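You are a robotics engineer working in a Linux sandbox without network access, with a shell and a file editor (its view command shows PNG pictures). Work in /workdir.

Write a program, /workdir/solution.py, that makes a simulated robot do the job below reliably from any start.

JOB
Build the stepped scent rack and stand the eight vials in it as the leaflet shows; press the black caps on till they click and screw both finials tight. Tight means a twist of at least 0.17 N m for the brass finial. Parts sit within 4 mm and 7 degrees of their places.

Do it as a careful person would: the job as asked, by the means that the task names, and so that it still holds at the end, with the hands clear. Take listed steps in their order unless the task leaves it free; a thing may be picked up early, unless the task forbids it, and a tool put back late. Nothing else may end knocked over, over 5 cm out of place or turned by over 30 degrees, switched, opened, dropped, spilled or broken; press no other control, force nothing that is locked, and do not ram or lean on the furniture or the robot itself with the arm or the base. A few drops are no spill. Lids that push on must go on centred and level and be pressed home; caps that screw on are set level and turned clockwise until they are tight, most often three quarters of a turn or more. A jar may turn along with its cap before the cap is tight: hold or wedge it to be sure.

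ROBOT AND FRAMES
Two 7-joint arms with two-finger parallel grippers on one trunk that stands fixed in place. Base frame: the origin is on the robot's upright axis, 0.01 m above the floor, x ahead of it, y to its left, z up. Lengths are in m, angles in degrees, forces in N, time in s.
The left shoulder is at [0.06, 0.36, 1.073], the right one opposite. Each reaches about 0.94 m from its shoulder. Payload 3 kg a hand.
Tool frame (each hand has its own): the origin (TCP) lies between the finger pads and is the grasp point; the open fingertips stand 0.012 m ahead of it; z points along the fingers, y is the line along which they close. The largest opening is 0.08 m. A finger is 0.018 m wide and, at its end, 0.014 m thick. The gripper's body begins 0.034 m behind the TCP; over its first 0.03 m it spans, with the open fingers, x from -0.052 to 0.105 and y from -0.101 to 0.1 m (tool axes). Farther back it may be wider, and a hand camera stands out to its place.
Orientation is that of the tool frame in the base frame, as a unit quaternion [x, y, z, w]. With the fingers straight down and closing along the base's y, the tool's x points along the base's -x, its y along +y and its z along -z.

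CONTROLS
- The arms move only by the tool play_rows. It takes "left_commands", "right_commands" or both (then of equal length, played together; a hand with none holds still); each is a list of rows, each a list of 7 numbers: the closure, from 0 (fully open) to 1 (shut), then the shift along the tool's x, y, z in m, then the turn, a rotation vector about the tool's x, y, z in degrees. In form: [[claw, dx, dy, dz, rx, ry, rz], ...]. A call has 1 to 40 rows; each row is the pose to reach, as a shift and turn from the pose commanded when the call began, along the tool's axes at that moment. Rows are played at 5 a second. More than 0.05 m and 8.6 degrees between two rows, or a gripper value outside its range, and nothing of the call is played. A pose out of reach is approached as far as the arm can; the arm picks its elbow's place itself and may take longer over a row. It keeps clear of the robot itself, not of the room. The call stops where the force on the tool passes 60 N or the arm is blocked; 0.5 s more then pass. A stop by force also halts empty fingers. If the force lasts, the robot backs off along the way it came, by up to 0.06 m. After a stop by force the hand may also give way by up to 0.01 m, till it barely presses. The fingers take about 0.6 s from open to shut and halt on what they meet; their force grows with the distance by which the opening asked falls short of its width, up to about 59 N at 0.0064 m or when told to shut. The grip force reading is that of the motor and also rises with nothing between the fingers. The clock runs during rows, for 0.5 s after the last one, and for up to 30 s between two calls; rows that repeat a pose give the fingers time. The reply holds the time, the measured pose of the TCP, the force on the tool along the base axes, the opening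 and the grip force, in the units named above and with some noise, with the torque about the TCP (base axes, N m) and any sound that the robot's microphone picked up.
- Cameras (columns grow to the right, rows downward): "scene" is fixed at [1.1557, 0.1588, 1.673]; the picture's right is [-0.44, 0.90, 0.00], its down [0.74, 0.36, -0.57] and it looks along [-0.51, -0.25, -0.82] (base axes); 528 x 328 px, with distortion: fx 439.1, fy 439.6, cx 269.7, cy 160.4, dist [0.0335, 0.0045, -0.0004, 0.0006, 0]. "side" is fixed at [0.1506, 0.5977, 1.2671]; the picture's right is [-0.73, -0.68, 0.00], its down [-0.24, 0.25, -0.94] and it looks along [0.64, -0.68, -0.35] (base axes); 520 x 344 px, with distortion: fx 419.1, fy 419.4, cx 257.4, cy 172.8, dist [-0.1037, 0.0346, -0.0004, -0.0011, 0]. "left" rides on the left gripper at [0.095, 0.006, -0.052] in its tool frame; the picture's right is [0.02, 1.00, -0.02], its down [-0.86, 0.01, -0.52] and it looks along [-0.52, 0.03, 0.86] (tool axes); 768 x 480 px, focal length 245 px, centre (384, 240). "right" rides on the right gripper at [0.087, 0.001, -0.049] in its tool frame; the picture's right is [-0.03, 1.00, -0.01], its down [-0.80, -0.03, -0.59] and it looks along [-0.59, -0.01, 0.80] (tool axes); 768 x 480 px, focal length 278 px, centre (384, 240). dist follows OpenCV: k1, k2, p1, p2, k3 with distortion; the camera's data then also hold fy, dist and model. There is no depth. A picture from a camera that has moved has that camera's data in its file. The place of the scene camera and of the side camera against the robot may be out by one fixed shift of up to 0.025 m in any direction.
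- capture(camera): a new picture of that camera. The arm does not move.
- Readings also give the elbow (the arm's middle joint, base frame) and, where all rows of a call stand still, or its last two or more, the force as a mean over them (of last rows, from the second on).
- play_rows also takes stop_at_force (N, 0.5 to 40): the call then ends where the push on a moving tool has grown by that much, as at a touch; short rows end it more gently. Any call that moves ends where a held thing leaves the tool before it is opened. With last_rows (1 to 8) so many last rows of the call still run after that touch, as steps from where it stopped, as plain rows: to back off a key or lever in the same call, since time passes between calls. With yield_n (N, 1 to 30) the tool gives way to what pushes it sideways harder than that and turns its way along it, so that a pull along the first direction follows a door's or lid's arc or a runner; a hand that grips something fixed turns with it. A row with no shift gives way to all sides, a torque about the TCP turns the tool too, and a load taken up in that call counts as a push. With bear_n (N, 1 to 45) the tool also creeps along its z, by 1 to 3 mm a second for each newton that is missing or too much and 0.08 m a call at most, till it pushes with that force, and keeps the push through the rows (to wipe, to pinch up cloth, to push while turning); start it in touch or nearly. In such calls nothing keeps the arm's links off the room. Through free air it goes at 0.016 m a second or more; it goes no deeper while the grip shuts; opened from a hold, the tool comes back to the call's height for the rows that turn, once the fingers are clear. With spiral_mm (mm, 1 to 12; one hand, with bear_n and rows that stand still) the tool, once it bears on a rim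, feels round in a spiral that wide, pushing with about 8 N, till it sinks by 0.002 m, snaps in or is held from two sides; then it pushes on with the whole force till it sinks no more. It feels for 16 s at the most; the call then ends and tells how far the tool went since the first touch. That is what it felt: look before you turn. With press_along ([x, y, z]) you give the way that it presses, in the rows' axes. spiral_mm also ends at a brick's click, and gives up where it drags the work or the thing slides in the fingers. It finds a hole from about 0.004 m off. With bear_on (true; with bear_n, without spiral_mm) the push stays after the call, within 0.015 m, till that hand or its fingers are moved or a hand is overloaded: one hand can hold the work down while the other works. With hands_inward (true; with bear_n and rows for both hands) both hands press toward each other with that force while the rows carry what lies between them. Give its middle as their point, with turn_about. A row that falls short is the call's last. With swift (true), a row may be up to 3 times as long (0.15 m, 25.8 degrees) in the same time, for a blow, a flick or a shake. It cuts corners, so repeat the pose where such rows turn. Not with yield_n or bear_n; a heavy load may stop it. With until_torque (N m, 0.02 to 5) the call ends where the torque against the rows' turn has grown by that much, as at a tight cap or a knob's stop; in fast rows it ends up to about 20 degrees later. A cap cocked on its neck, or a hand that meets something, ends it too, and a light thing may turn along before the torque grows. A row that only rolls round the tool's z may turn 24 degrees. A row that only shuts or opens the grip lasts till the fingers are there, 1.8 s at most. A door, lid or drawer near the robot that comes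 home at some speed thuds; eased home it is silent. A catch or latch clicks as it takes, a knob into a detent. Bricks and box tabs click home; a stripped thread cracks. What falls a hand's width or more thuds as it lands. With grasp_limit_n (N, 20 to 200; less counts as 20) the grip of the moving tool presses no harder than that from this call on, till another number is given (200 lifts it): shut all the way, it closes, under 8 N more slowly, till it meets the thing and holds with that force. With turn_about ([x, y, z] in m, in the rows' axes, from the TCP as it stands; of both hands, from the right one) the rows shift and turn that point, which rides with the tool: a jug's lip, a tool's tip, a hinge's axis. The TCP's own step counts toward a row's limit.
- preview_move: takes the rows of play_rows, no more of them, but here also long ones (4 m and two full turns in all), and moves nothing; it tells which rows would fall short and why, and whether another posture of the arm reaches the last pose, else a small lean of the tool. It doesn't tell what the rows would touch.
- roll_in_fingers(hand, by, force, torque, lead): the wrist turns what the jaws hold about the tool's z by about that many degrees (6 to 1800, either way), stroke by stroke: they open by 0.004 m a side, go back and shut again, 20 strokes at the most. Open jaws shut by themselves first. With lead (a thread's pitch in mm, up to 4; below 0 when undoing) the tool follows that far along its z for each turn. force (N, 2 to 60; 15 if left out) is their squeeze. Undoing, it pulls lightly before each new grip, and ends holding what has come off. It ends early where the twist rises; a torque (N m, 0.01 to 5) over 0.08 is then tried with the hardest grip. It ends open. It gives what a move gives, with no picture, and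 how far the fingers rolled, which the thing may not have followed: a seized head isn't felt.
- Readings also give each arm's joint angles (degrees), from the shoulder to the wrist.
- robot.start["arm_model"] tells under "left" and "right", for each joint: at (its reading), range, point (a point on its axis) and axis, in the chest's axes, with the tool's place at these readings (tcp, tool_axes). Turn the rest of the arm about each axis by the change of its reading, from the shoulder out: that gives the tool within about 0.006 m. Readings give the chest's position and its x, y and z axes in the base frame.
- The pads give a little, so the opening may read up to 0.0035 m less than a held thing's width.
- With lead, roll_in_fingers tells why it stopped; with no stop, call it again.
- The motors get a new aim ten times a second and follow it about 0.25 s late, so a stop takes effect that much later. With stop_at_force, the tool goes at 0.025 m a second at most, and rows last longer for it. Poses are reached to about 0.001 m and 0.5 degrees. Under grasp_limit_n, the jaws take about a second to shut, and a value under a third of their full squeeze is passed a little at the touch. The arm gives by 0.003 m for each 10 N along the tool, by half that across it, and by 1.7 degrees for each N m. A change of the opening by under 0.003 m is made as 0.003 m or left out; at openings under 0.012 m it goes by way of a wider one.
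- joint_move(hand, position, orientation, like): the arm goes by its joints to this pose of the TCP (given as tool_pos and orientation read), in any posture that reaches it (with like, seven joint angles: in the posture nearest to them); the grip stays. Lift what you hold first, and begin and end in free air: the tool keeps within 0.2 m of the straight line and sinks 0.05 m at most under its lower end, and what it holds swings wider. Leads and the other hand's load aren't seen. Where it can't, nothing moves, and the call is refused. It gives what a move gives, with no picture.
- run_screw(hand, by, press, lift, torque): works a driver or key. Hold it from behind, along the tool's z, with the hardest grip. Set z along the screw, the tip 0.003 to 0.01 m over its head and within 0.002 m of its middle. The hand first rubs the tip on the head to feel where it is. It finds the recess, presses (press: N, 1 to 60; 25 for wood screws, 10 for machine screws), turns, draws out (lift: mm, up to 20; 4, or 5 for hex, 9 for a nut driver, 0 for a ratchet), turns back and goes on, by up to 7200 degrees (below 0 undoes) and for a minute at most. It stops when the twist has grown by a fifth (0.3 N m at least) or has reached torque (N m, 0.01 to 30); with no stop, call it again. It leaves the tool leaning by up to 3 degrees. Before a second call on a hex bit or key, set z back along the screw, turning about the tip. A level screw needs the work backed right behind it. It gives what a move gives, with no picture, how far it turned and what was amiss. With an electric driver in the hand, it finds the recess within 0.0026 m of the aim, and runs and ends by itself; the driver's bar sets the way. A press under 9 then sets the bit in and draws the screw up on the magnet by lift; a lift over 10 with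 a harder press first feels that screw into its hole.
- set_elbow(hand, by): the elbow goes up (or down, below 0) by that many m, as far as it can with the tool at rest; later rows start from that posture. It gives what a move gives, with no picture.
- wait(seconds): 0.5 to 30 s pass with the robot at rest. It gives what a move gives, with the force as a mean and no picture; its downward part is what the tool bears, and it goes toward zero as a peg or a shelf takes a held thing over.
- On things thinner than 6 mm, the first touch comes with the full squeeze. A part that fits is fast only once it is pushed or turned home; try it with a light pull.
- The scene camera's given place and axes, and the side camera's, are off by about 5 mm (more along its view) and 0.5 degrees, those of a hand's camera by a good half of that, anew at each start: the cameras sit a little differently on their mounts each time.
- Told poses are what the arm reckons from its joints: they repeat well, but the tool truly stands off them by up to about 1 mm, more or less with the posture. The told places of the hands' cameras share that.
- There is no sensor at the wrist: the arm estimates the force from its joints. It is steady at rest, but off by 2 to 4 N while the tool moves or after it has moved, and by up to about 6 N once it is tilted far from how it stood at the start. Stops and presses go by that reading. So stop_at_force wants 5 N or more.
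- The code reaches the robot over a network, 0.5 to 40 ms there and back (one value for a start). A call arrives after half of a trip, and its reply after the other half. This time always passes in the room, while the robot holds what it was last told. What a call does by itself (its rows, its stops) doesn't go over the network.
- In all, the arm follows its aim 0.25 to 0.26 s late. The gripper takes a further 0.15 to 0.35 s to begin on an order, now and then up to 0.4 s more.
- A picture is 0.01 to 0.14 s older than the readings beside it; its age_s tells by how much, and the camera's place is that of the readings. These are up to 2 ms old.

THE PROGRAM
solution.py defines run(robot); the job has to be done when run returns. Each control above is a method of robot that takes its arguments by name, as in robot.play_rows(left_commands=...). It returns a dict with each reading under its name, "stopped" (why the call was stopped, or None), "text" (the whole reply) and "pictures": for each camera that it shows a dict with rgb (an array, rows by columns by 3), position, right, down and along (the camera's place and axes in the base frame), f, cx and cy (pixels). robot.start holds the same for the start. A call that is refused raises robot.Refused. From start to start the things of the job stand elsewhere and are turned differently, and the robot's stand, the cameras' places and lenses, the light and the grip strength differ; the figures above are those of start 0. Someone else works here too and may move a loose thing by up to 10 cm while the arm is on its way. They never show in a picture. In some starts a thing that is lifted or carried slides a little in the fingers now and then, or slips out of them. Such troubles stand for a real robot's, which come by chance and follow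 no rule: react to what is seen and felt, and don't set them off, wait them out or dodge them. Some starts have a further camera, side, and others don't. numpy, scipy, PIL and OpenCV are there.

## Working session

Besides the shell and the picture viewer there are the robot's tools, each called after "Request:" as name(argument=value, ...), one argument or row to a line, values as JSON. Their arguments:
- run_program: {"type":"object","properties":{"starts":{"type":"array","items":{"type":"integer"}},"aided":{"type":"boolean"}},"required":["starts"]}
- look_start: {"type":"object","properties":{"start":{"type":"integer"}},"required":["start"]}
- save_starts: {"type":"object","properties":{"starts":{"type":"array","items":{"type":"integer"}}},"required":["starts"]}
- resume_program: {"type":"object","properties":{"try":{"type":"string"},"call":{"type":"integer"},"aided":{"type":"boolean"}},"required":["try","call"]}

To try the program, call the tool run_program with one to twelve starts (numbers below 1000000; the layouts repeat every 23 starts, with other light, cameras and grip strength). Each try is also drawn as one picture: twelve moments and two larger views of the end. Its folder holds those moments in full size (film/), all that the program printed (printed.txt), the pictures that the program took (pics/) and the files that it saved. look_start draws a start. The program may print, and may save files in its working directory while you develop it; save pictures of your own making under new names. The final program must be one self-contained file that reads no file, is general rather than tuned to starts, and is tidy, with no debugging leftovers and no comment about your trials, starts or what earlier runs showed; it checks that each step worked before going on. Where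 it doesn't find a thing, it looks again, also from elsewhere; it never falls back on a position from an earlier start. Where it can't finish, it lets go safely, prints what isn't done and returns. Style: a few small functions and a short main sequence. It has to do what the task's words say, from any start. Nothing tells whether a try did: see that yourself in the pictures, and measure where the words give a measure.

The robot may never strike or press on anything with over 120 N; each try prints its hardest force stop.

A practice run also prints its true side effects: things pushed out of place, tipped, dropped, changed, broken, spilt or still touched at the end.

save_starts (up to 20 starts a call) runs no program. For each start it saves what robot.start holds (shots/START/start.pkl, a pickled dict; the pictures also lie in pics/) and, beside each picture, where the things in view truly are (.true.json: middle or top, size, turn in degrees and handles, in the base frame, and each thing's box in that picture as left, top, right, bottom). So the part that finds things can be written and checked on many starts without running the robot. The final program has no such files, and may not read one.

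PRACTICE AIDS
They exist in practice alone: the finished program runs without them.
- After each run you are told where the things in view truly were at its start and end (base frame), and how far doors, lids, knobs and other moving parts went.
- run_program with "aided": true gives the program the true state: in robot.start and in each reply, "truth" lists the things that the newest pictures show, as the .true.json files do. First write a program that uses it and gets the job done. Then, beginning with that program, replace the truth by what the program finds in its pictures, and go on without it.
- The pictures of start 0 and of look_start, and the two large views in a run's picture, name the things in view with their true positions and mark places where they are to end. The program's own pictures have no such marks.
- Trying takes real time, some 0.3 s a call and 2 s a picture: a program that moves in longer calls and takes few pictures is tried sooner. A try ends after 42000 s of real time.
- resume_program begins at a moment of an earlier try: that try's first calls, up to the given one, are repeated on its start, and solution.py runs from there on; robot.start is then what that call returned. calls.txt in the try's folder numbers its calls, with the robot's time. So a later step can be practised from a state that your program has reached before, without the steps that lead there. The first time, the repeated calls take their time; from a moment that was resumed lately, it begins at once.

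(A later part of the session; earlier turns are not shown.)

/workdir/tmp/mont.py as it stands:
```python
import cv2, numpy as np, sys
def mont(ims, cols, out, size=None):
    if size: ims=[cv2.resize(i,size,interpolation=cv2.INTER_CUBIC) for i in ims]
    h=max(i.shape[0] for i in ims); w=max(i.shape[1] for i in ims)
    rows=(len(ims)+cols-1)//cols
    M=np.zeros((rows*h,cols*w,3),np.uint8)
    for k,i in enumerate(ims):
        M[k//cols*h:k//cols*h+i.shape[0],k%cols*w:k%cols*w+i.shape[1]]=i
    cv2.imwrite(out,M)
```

```bash
cd /workdir; cat > tmp/tr.py <<'E'
import json,pickle,glob
def truth(s):
    T={}
    for f in glob.glob(f'/workdir/shots/{s}/pics/*.true.json'):
        for t in json.load(open(f))['things']:
            T[(t['name'],tuple(t['centre']))]=t
    return [T[k] for k in sorted(T)]
def start(s): return pickle.load(open(f'/workdir/shots/{s}/start.pkl','rb'))
E
cd tmp; python3 -c "
from tr import *
import numpy as np,os
from scipy.spatial.transform import Rotation as Ro
for s in [20,21,22,23,32,36]:
    print('==',s)
    for t in truth(s):
        if 'side' in t['name'] or 'rail' in t['name'] or t['tilt']>0 or (s in(23,32) and 'red' in t['name']): print('  ',t['name'][:7],t['centre'],t['size'],t['yaw'],t['tilt'],t['foot_top_z'])
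np.set_printoptions(precision=3,suppress=True)
for s in sorted(map(int,os.listdir('../shots'))):
    st=start(s); o=[]
    for h in ['left','right']:
        R=Ro.from_quat(st[h+'_orientation']).as_matrix(); p=st['pictures'][h]
        a=R.T@p['along']
        o+=[R.T@(p['position']-st[h+'_tool_pos']), '%.0f'%np.degrees(np.arctan2(-a[0],a[2])), int(p['f']), 'dist' in p]
    print(s,*o)
"
```

```text
== 20
   stepped [0.704, -0.163, 0.882] [0.01, 0.114, 0.102] 82.0 0 [0.831, 0.933]
   stepped [0.715, -0.115, 0.882] [0.01, 0.114, 0.102] 81.0 0 [0.831, 0.933]
   three w [0.637, -0.533, 0.844] [0.2, 0.035, 0.013] -85.0 0 [0.838, 0.851]
   three w [0.711, -0.55, 0.844] [0.2, 0.035, 0.013] 83.0 0 [0.838, 0.851]
   two wel [0.563, -0.545, 0.844] [0.2, 0.035, 0.013] 88.0 0 [0.838, 0.851]
== 21
   stepped [0.764, 0.09, 0.887] [0.01, 0.115, 0.103] 95.0 0 [0.836, 0.939]
   stepped [0.773, 0.023, 0.887] [0.01, 0.115, 0.103] 96.0 0 [0.836, 0.939]
   three w [0.691, -0.434, 0.849] [0.201, 0.035, 0.013] -68.0 8 [0.829, 0.87]
   three w [0.767, -0.364, 0.85] [0.201, 0.035, 0.013] 71.0 0 [0.843, 0.856]
   two wel [0.843, -0.328, 0.85] [0.201, 0.035, 0.013] -98.0 0 [0.843, 0.856]
== 22
   stepped [0.74, -0.074, 0.888] [0.01, 0.117, 0.105] 88.0 0 [0.836, 0.94]
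   stepped [0.758, -0.162, 0.888] [0.01, 0.117, 0.105] 94.0 0 [0.836, 0.94]
   three w [0.629, -0.547, 0.849] [0.206, 0.036, 0.014] 83.0 0 [0.842, 0.856]
   three w [0.703, -0.553, 0.849] [0.206, 0.036, 0.014] 77.0 0 [0.842, 0.856]
   two wel [0.778, -0.561, 0.849] [0.206, 0.036, 0.014] 84.0 0 [0.842, 0.856]
== 23
   red ess [0.627, 0.212, 0.844] [0.024, 0.024, 0.051] -22.0 0 [0.818, 0.87]
   stepped [0.77, 0.129, 0.871] [0.01, 0.119, 0.106] 96.0 0 [0.818, 0.924]
   stepped [0.776, 0.078, 0.871] [0.01, 0.119, 0.106] 96.0 0 [0.818, 0.924]
   three w [0.662, -0.407, 0.822] [0.208, 0.037, 0.014] -82.0 14 [0.81, 0.833]
   three w [0.84, -0.324, 0.832] [0.208, 0.037, 0.014] 94.0 0 [0.825, 0.839]
   two wel [0.765, -0.379, 0.831] [0.208, 0.037, 0.014] 101.0 3 [0.818, 0.844]
== 32
   red ess [0.825, -0.043, 0.838] [0.023, 0.023, 0.05] -91.0 90 [0.824, 0.852]
   stepped [0.711, -0.101, 0.886] [0.01, 0.115, 0.102] 95.0 0 [0.835, 0.937]
   stepped [0.72, -0.127, 0.886] [0.01, 0.115, 0.102] 90.0 0 [0.835, 0.937]
   three w [0.587, -0.539, 0.845] [0.201, 0.035, 0.013] -79.0 17 [0.827, 0.862]
   three w [0.702, -0.502, 0.848] [0.201, 0.035, 0.013] -85.0 0 [0.841, 0.855]
   two wel [0.768, -0.525, 0.848] [0.201, 0.035, 0.013] 91.0 0 [0.841, 0.855]
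== 36
   stepped [0.748, -0.128, 0.871] [0.009, 0.111, 0.099] 82.0 0 [0.822, 0.921]
   stepped [0.755, -0.157, 0.871] [0.009, 0.111, 0.099] 84.0 0 [0.822, 0.921]
   three w [0.627, -0.533, 0.835] [0.194, 0.034, 0.013] -100.0 0 [0.828, 0.841]
   three w [0.761, -0.537, 0.835] [0.194, 0.034, 0.013] 83.0 0 [0.828, 0.841]
   two wel [0.699, -0.524, 0.835] [0.194, 0.034, 0.013] -100.0 0 [0.828, 0.841]
0 [ 0.094  0.006 -0.052] 31 245 False [ 0.086  0.001 -0.049] 36 277 False
1 [ 0.089  0.006 -0.052] 31 246 False [ 0.094  0.006 -0.053] 37 235 False
2 [ 0.086  0.005 -0.048] 35 227 False [ 0.089  0.001 -0.05 ] 36 241 False
3 [ 0.088  0.003 -0.051] 32 256 False [ 0.087 -0.004 -0.05 ] 36 275 False
4 [ 0.085 -0.003 -0.048] 39 276 False [ 0.086 -0.002 -0.051] 30 234 False
5 [ 0.085 -0.    -0.05 ] 37 278 False [ 0.094  0.    -0.053] 30 232 False
6 [ 0.085  0.002 -0.054] 36 272 False [ 0.091  0.    -0.049] 37 225 False
7 [ 0.085 -0.002 -0.051] 32 240 False [ 0.087  0.001 -0.054] 34 229 False
8 [ 0.086 -0.    -0.048] 32 232 False [ 0.083  0.005 -0.05 ] 29 237 False
9 [ 0.087  0.004 -0.05 ] 30 262 False [ 0.091  0.003 -0.049] 31 268 False
10 [ 0.09  -0.001 -0.049] 34 263 False [ 0.084 -0.001 -0.049] 31 238 False
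11 [ 0.087 -0.    -0.05 ] 36 225 False [ 0.086  0.006 -0.05 ] 37 230 False
12 [ 0.088 -0.    -0.049] 38 246 False [ 0.091  0.001 -0.053] 30 234 False
14 [ 0.087 -0.006 -0.054] 30 270 False [ 0.092  0.003 -0.05 ] 38 274 False
15 [ 0.085 -0.006 -0.051] 30 279 False [ 0.083 -0.001 -0.048] 36 247 False
16 [ 0.084 -0.006 -0.05 ] 37 280 False [ 0.093  0.005 -0.054] 35 232 False
17 [ 0.085  0.002 -0.05 ] 36 234 False [ 0.085 -0.001 -0.049] 35 250 False
18 [ 0.093 -0.005 -0.052] 38 281 False [ 0.084  0.003 -0.05 ] 30 280 False
19 [ 0.094  0.006 -0.052] 30 245 False [ 0.085  0.001 -0.055] 39 281 False
20 [ 0.09  -0.001 -0.052] 38 240 False [ 0.089 -0.003 -0.049] 32 232 False
21 [ 0.088  0.004 -0.05 ] 32 251 False [ 0.092  0.001 -0.053] 30 279 False
22 [ 0.085 -0.006 -0.05 ] 38 243 False [ 0.083  0.001 -0.05 ] 30 272 False
23 [ 0.085  0.002 -0.049] 33 232 False [ 0.091 -0.003 -0.052] 39 225 False
32 [ 0.088 -0.004 -0.05 ] 39 246 False [ 0.091 -0.005 -0.053] 31 250 False
36 [ 0.088 -0.006 -0.05 ] 31 242 False [ 0.09  -0.    -0.053] 36 251 False
```

```bash
cd /workdir; mkdir -p dev; cat > dev/base0.py <<'E'
import numpy as np, cv2, time, pickle
from scipy.spatial.transform import Rotation as Rot
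def frame(yaw=0.0, lean=0.0, roll=0.0):
    """yaw: heading away from the camera side; lean>0: fingers point along that heading."""
    down=np.diag([-1.,1.,-1.])
    return Rot.from_euler('ZYX',[yaw,-lean,roll],degrees=True).as_matrix()@down
class Arm:
    def __init__(s,robot,name):
        s.r=robot; s.n=name; s.read(robot.start); s.claw=1-min(s.open,0.08)/0.08
    def read(s,rep):
        s.rep=rep; s.p=np.array(rep[s.n+'_tool_pos']); s.R=Rot.from_quat(rep[s.n+'_orientation']).as_matrix()
        s.F=np.array(rep[s.n+'_wrist_force']); s.open=rep[s.n+'_opening']; return rep
    def play(s,rows,**k):
        t=time.time()
        rep=s.read(s.r.play_rows(**{s.n+'_commands':[list(map(float,r)) for r in rows]},**k))
        if rep['stopped']: print('stopped',rep['stopped'])
        return rep
    def go(s,p=None,R=None,step=0.04,turn=8,**k):
        p=s.p if p is None else np.array(p); R=s.R if R is None else R
        d=s.R.T@(p-s.p); w=Rot.from_matrix(s.R.T@R).as_rotvec(degrees=True)
        n=int(max(np.linalg.norm(d)/step,np.linalg.norm(w)/turn))+1
        return s.play([[s.claw,*(d*(i+1)/n),*(w*(i+1)/n)] for i in range(n)],**k)
    def grip(s,w,**k):
        s.claw=1-w/0.08
        return s.play([[s.claw,0,0,0,0,0,0]],**k)
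    def pic(s,name=None,cam=None):
        rep=s.read(s.r.capture(camera=cam or s.n)); p=dict(rep['pictures'][cam or s.n]); p['tp']=s.p; p['tR']=s.R; p['open']=s.open; p['truth']=rep.get('truth')
        if name: pickle.dump(p,open(name+'.pkl','wb'))
        return p
E
cat dev/base0.py > solution.py; cat >> solution.py <<'E'
def run(robot):
    L=Arm(robot,'left'); R=Arm(robot,'right')
    print(robot.start.get('truth'))
    t=time.time()
    rep=R.go([0.76,-0.2,1.02],frame(0,25)); print(time.time()-t, rep['text'], rep.keys(), rep['pictures'].keys())
    t=time.time(); R.pic('leaf1'); print(time.time()-t, R.rep['text'])
    R.go([0.76,-0.1,1.1],frame(0,25)); R.pic('leaf2')
    R.go([0.84,-0.2,0.95],frame(0,25)); R.pic('leaf3')
    R.go([0.76,-0.1,0.93],frame(0,0)); R.pic('base1'); print(R.rep['text'])
    R.go([0.76,-0.36,0.93],frame(0,-20)); R.pic('rail1')
    R.go([0.66,-0.03,0.95],frame(0,0)); R.go([0.66,-0.03,0.87],frame(0,0)); R.pic('fin1')
    R.go([0.6,-0.1,1.1],frame(0,0));
    R.go([0.55,-0.1,1.1],frame(90,40));
    L.go([0.55,0.15,1.0],frame(0,0)); R.pic('hand1')
    L.go([0.55,0.17,1.0],frame(-90,0)); R.pic('hand2')
    R.go([0.55,-0.3,1.1],frame(0,0));
    L.go([0.75,0.1,1.0],frame(0,0)); L.pic('side1')
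    L.go([0.77,0.15,0.96],frame(-90,0)); L.pic('side2'); print(L.rep['text'])
    L.go([0.64,0.17,0.96],frame(0,0)); L.pic('vial0')
    L.go([0.64,0.17,0.895],frame(0,0)); L.pic('vial1')
    L.go([0.6,0.17,1.0],frame(0,0));
    print(robot.preview_move(left_commands=[[0,-0.3,-0.1,0,0,0,0]]))
E
```

```text
(no output)
```

Request:
run_program(
  starts=[0],
  aided=true,
)

```text
start 0: the program crashed; ended at 2 s after 2 calls; force stops 0; side effects: none; picture: runs/003_start0/film.png
truly, at the start (base frame, m): stepped side middle [0.776, 0.078, 0.871], turned 96.0 degrees; stepped side middle [0.77, 0.129, 0.871], turned 96.0 degrees; three well rail middle [0.84, -0.324, 0.832], turned 94.0 degrees; red essence vial middle [0.627, 0.212, 0.844], turned -22.0 degrees; teal essence vial middle [0.82, 0.229, 0.844], turned 35.0 degrees; pink essence vial middle [0.726, 0.234, 0.844], turned 70.0 degrees; three well rail middle [0.665, -0.41, 0.822], turned -83.0 degrees; green essence vial middle [0.834, 0.166, 0.844], turned -101.0 degrees; purple essence vial middle [0.679, 0.225, 0.844], turned -112.0 degrees; yellow essence vial middle [0.771, 0.177, 0.844], turned 162.0 degrees; two well rail middle [0.765, -0.379, 0.831], turned 101.0 degrees; orange essence vial middle [0.633, 0.104, 0.844], turned 163.0 degrees; blue essence vial middle [0.628, 0.166, 0.844], turned -63.0 degrees; black pin cap middle [0.681, 0.034, 0.826], turned -66.0 degrees; black pin cap middle [0.669, 0.103, 0.826], turned 158.0 degrees; black pin cap middle [0.71, -0.249, 0.826], turned 172.0 degrees
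truly, at the end (base frame, m): stepped side middle [0.776, 0.078, 0.871], turned 96.0 degrees; stepped side middle [0.77, 0.129, 0.871], turned 96.0 degrees; three well rail middle [0.84, -0.324, 0.832], turned 94.0 degrees; red essence vial middle [0.627, 0.212, 0.844], turned -22.0 degrees; teal essence vial middle [0.82, 0.229, 0.844], turned 35.0 degrees; pink essence vial middle [0.726, 0.234, 0.844], turned 70.0 degrees; three well rail middle [0.665, -0.41, 0.822], turned -83.0 degrees; green essence vial middle [0.834, 0.166, 0.844], turned -101.0 degrees; purple essence vial middle [0.679, 0.225, 0.844], turned -112.0 degrees; yellow essence vial middle [0.771, 0.177, 0.844], turned 162.0 degrees; two well rail middle [0.765, -0.379, 0.831], turned 101.0 degrees; orange essence vial middle [0.633, 0.104, 0.844], turned 163.0 degrees; blue essence vial middle [0.628, 0.166, 0.844], turned -63.0 degrees; black pin cap middle [0.681, 0.034, 0.826], turned -66.0 degrees; black pin cap middle [0.669, 0.103, 0.826], turned 158.0 degrees; black pin cap middle [0.71, -0.249, 0.826], turned 172.0 degrees
ack pin cap', 'centre': [0.681, 0.034, 0.826], 'size': [0.016, 0.016, 0.015], 'yaw': -66.0, 'tilt': 0, 'foot_top_z': [0.818, 0.833]}, {'name': 'black pin cap', 'centre': [0.669, 0.103, 0.826], 'size': [0.016, 0.016, 0.015], 'yaw': 158.0, 'tilt': 0, 'foot_top_z': [0.818, 0.833]}, {'name': 'black pin cap', 'centre': [0.71, -0.249, 0.826], 'size': [0.016, 0.016, 0.015], 'yaw': 172.0, 'tilt': 0, 'foot_top_z': [0.818, 0.833]}]
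1.2757136821746826 time: 1.9
left_tool_pos: [0.5123, 0.3323, 1.1036]
left_orientation: [0.0, 1.0, 0.0, 0.0]
left_wrist_force: [-0.2, 0.2, -0.1]
left_moment: [-0.01, 0.03, 0.03]
left_opening: 0.0802
left_finger_force: 0.0
left_joint angles: [-0.8, -17.8, 4.0, 132.9, 1.3, 64.9, 2.4]
left_elbow: [0.0419, 0.354, 1.3989]
right_tool_pos: [0.7598, -0.1993, 1.0201]
right_orientation: [0.0, 0.976, -0.001, 0.216]
right_wrist_force: [0.0, -2.8, 2.0]
right_moment: [-0.09, -0.13, 0.02]
right_opening: 0.0802
right_finger_force: 0.1
right_joint angles: [11.9, 22.1, 1.6, 104.2, -12.6, 30.1, 22.7]
right_elbow: [0.2509, -0.3171, 1.335]
right joints allow a turn about the tool's z of: [140.0, -250.0]
chest position: [0.0002, -0.0001, 1.073]
chest axes: [[1.0, 0.0001, -0.0001], [-0.0001, 1.0, 0.0], [0.0001, 0.0, 1.0]] dict_keys(['stopped', 'text', 'time', 'left_tool_pos', 'left_orientation', 'left_wrist_force', 'left_moment', 'left_opening', 'left_finger_force', 'left_joint angles', 'left_elbow', 'right_tool_pos', 'right_orientation', 'right_wrist_force', 'right_moment', 'right_opening', 'right_finger_force', 'right_joint angles', 'right_elbow', "right joints allow a turn about the tool's z of", 'chest position', 'chest axes', 'truth', 'pictures']) dict_keys([])
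Traceback (most recent call last):
  File "solution.py", line 35, in run
    t=time.time(); R.pic('leaf1'); print(time.time()-t, R.rep['text'])
                   ~~~~~^^^^^^^^^
  File "solution.py", line 27, in pic
    rep=s.read(s.r.capture(camera=cam or s.n)); p=dict(rep['pictures'][cam or s.n]); p['tp']=s.p; p['tR']=s.R; p['open']=s.open; p['truth']=rep.get('truth')
  File "solution.py", line 11, in read
    s.rep=rep; s.p=np.array(rep[s.n+'_tool_pos']); s.R=Rot.from_quat(rep[s.n+'_orientation']).as_matrix()
                            ~~~^^^^^^^^^^^^^^^^^
KeyError: 'right_tool_pos'
```

```bash
cd /workdir; sed -i 's/rep=s.read(s.r.capture(camera=cam or s.n));/rep=s.r.capture(camera=cam or s.n); s.cap=rep;/' dev/base0.py solution.py; sed -i "s/print(robot.start.get('truth'))/pass/; s/print(time.time()-t, R.rep\['text'\])/print(time.time()-t, R.cap['text'],R.cap.keys())/; s/print(time.time()-t, rep\['text'\], rep.keys(), rep\['pictures'\].keys())/pass/" solution.py
```

```text
(no output)
```

Request:
run_program(
  starts=[0],
  aided=true,
)

```text
start 0: the program ran to its end; ended at 36 s after 30 calls; force stops 0; side effects: none; picture: runs/004_start0/film.png
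truly, at the start (base frame, m): stepped side middle [0.776, 0.078, 0.871], turned 96.0 degrees; stepped side middle [0.77, 0.129, 0.871], turned 96.0 degrees; three well rail middle [0.84, -0.324, 0.832], turned 94.0 degrees; red essence vial middle [0.627, 0.212, 0.844], turned -22.0 degrees; teal essence vial middle [0.82, 0.229, 0.844], turned 35.0 degrees; pink essence vial middle [0.726, 0.234, 0.844], turned 70.0 degrees; three well rail middle [0.665, -0.41, 0.822], turned -83.0 degrees; green essence vial middle [0.834, 0.166, 0.844], turned -101.0 degrees; purple essence vial middle [0.679, 0.225, 0.844], turned -112.0 degrees; yellow essence vial middle [0.771, 0.177, 0.844], turned 162.0 degrees; two well rail middle [0.765, -0.379, 0.831], turned 101.0 degrees; orange essence vial middle [0.633, 0.104, 0.844], turned 163.0 degrees; blue essence vial middle [0.628, 0.166, 0.844], turned -63.0 degrees; black pin cap middle [0.681, 0.034, 0.826], turned -66.0 degrees; black pin cap middle [0.669, 0.103, 0.826], turned 158.0 degrees; black pin cap middle [0.71, -0.249, 0.826], turned 172.0 degrees
truly, at the end (base frame, m): stepped side middle [0.776, 0.078, 0.871], turned 96.0 degrees; stepped side middle [0.77, 0.129, 0.871], turned 96.0 degrees; three well rail middle [0.84, -0.324, 0.832], turned 94.0 degrees; red essence vial middle [0.627, 0.212, 0.844], turned -22.0 degrees; teal essence vial middle [0.82, 0.229, 0.844], turned 35.0 degrees; pink essence vial middle [0.726, 0.234, 0.844], turned 70.0 degrees; three well rail middle [0.665, -0.41, 0.822], turned -83.0 degrees; green essence vial middle [0.834, 0.166, 0.844], turned -101.0 degrees; purple essence vial middle [0.679, 0.225, 0.844], turned -112.0 degrees; yellow essence vial middle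 [0.771, 0.177, 0.844], turned 162.0 degrees; two well rail middle [0.765, -0.379, 0.831], turned 101.0 degrees; orange essence vial middle [0.633, 0.104, 0.844], turned 163.0 degrees; blue essence vial middle [0.628, 0.166, 0.844], turned -63.0 degrees; black pin cap middle [0.681, 0.034, 0.826], turned -66.0 degrees; black pin cap middle [0.669, 0.103, 0.826], turned 158.0 degrees; black pin cap middle [0.71, -0.249, 0.826], turned 172.0 degrees
1: the arm is stretched; short by 0.093 m and 0.0 degrees; no clear posture reaches the last pose from here)', 'truth': [{'name': 'stepped side', 'centre': [0.776, 0.078, 0.871], 'size': [0.01, 0.119, 0.106], 'yaw': 96.0, 'tilt': 0, 'foot_top_z': [0.818, 0.924]}, {'name': 'stepped side', 'centre': [0.77, 0.129, 0.871], 'size': [0.01, 0.119, 0.106], 'yaw': 96.0, 'tilt': 0, 'foot_top_z': [0.818, 0.924]}, {'name': 'three well rail', 'centre': [0.84, -0.324, 0.832], 'size': [0.208, 0.037, 0.014], 'yaw': 94.0, 'tilt': 0, 'foot_top_z': [0.825, 0.839]}, {'name': 'red essence vial', 'centre': [0.627, 0.212, 0.844], 'size': [0.024, 0.024, 0.051], 'yaw': -22.0, 'tilt': 0, 'foot_top_z': [0.818, 0.87]}, {'name': 'teal essence vial', 'centre': [0.82, 0.229, 0.844], 'size': [0.024, 0.024, 0.051], 'yaw': 35.0, 'tilt': 0, 'foot_top_z': [0.818, 0.87]}, {'name': 'pink essence vial', 'centre': [0.726, 0.234, 0.844], 'size': [0.024, 0.024, 0.051], 'yaw': 70.0, 'tilt': 0, 'foot_top_z': [0.818, 0.87]}, {'name': 'three well rail', 'centre': [0.665, -0.41, 0.822], 'size': [0.208, 0.037, 0.014], 'yaw': -83.0, 'tilt': 16, 'foot_top_z': [0.81, 0.834]}, {'name': 'green essence vial', 'centre': [0.834, 0.166, 0.844], 'size': [0.024, 0.024, 0.051], 'yaw': -101.0, 'tilt': 0, 'foot_top_z': [0.818, 0.87]}, {'name': 'purple essence vial', 'centre': [0.679, 0.225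, 0.844], 'size': [0.024, 0.024, 0.051], 'yaw': -112.0, 'tilt': 0, 'foot_top_z': [0.818, 0.87]}, {'name': 'yellow essence vial', 'centre': [0.771, 0.177, 0.844], 'size': [0.024, 0.024, 0.051], 'yaw': 162.0, 'tilt': 0, 'foot_top_z': [0.818, 0.87]}, {'name': 'two well rail', 'centre': [0.765, -0.379, 0.831], 'size': [0.208, 0.037, 0.014], 'yaw': 101.0, 'tilt': 3, 'foot_top_z': [0.818, 0.844]}, {'name': 'orange essence vial', 'centre': [0.633, 0.104, 0.844], 'size': [0.024, 0.024, 0.051], 'yaw': 163.0, 'tilt': 0, 'foot_top_z': [0.818, 0.87]}, {'name': 'blue essence vial', 'centre': [0.628, 0.166, 0.844], 'size': [0.024, 0.024, 0.051], 'yaw': -63.0, 'tilt': 0, 'foot_top_z': [0.818, 0.87]}, {'name': 'black pin cap', 'centre': [0.681, 0.034, 0.826], 'size': [0.016, 0.016, 0.015], 'yaw': -66.0, 'tilt': 0, 'foot_top_z': [0.818, 0.833]}, {'name': 'black pin cap', 'centre': [0.669, 0.103, 0.826], 'size': [0.016, 0.016, 0.015], 'yaw': 158.0, 'tilt': 0, 'foot_top_z': [0.818, 0.833]}, {'name': 'black pin cap', 'centre': [0.71, -0.249, 0.826], 'size': [0.016, 0.016, 0.015], 'yaw': 172.0, 'tilt': 0, 'foot_top_z': [0.818, 0.833]}], 'pictures': {}}
```

```bash
cd /workdir; ls runs/004_start0 runs/004_start0/*/; cut -c1-300 runs/004_start0/printed.txt | grep -v -e chest -e elbow -e moment -e finger; head -5 runs/004_start0/calls.txt | cut -c1-200
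cat > tmp/show.py <<'E'
import sys,pickle,cv2,glob
from mont import mont
d=sys.argv[1]; ims=[]
for n in sys.argv[3:]:
    f=glob.glob(f'/workdir/runs/{d}*/**/{n}.pkl',recursive=True)
    if f: i=pickle.load(open(f[0],'rb'))['rgb'][::-1,::-1,::-1].copy()
    else: i=cv2.imread(glob.glob(f'/workdir/runs/{d}*/pics/{n}*.png')[0])[::-1,::-1].copy()
    cv2.putText(i,n,(5,20),0,0.7,(0,255,255),2); ims.append(i)
c=int(sys.argv[2]); w=min(1920//c,1536)
mont(ims,c,'/workdir/tmp/m1.png',(w,w*480//768))
E
cd tmp; python3 show.py 004 2 leaf1 leaf2 leaf3 base1; cp m1.png m2.png; python3 show.py 004 2 fin1 side1 side2 vial1; cp m1.png m3.png; python3 show.py 004 2 hand1 hand2 rail1 vial0
```

```text
runs/004_start0:
base1.pkl
calls.txt
film
film.png
fin1.pkl
hand1.pkl
hand2.pkl
leaf1.pkl
leaf2.pkl
leaf3.pkl
pics
printed.txt
rail1.pkl
side1.pkl
side2.pkl
solution.py
vial0.pkl
vial1.pkl

runs/004_start0/film/:
00_0s.png
01_6s.png
02_6s.png
03_12s.png
04_12s.png
05_18s.png
06_18s.png
07_26s.png
08_26s.png
09_31s.png
10_31s.png
11_36s.png

runs/004_start0/pics/:
000_left.json
000_left.png
000_right.json
000_right.png
000_scene.json
000_scene.png
000_side.json
000_side.png
002_right.json
002_right.png
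004_right.json
004_right.png
006_right.json
006_right.png
009_right.json
009_right.png
011_right.json
011_right.png
015_right.json
015_right.png
020_right.json
020_right.png
022_right.json
022_right.png
026_left.json
026_left.png
029_left.json
029_left.png
031_left.json
031_left.png
033_left.json
033_left.png
0.6668400764465332 taken dict_keys(['stopped', 'text', 'taken', 'truth', 'pictures'])
time: 5.9
left_tool_pos: [0.5121, 0.3319, 1.1037]
left_orientation: [0.0, 1.0, 0.0, 0.0]
left_wrist_force: [-1.1, 0.3, -0.3]
left_opening: 0.0802
left_joint angles: [-0.8, -17.8, 4.0, 132.9, 1.4, 64.9, 2.4]
right_tool_pos: [0.7593, -0.1011, 0.9304]
right_orientation: [-0.001, 1.0, -0.003, 0.0]
right_wrist_force: [-1.1, -2.3, -1.2]
right_opening: 0.0802
right_joint angles: [15.5, 44.5, 7.0, 73.2, -5.8, 62.8, 23.1]
right joints allow a turn about the tool's z of: [110.0, -250.0]
time: 31.5
left_tool_pos: [0.7706, 0.1492, 0.9603]
left_orientation: [0.709, 0.705, 0.002, -0.002]
left_wrist_force: [-1.4, -0.8, -0.3]
left_opening: 0.0802
left_joint angles: [4.0, 42.8, 18.1, 73.5, -13.7, 65.9, -67.2]
right_tool_pos: [0.5502, -0.2996, 1.1006]
right_orientation: [0.0, 1.0, -0.001, 0.001]
right_wrist_force: [0.5, -3.2, -0.2]
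right_opening: 0.0802
right_joint angles: [-3.3, -10.6, 9.8, 126.0, 1.9, 64.5, 5.6]
left joints allow a turn about the tool's z of: [150.0, -200.0]
{'stopped': None, 'text': 'left hand would fall short: row 1 (row 1: the arm is stretched; short by 0.093 m and 0.0 degrees; no clear posture reaches the last pose from here)', 'left hand would fall short': 'row 1 (row 1: the arm is stretched; short by 0.093 m and 0.0 degrees; no clear posture reach
1 1.8 s play_rows
2 1.8 s capture
3 3.1 s play_rows
4 3.1 s capture
5 4.6 s play_rows
```

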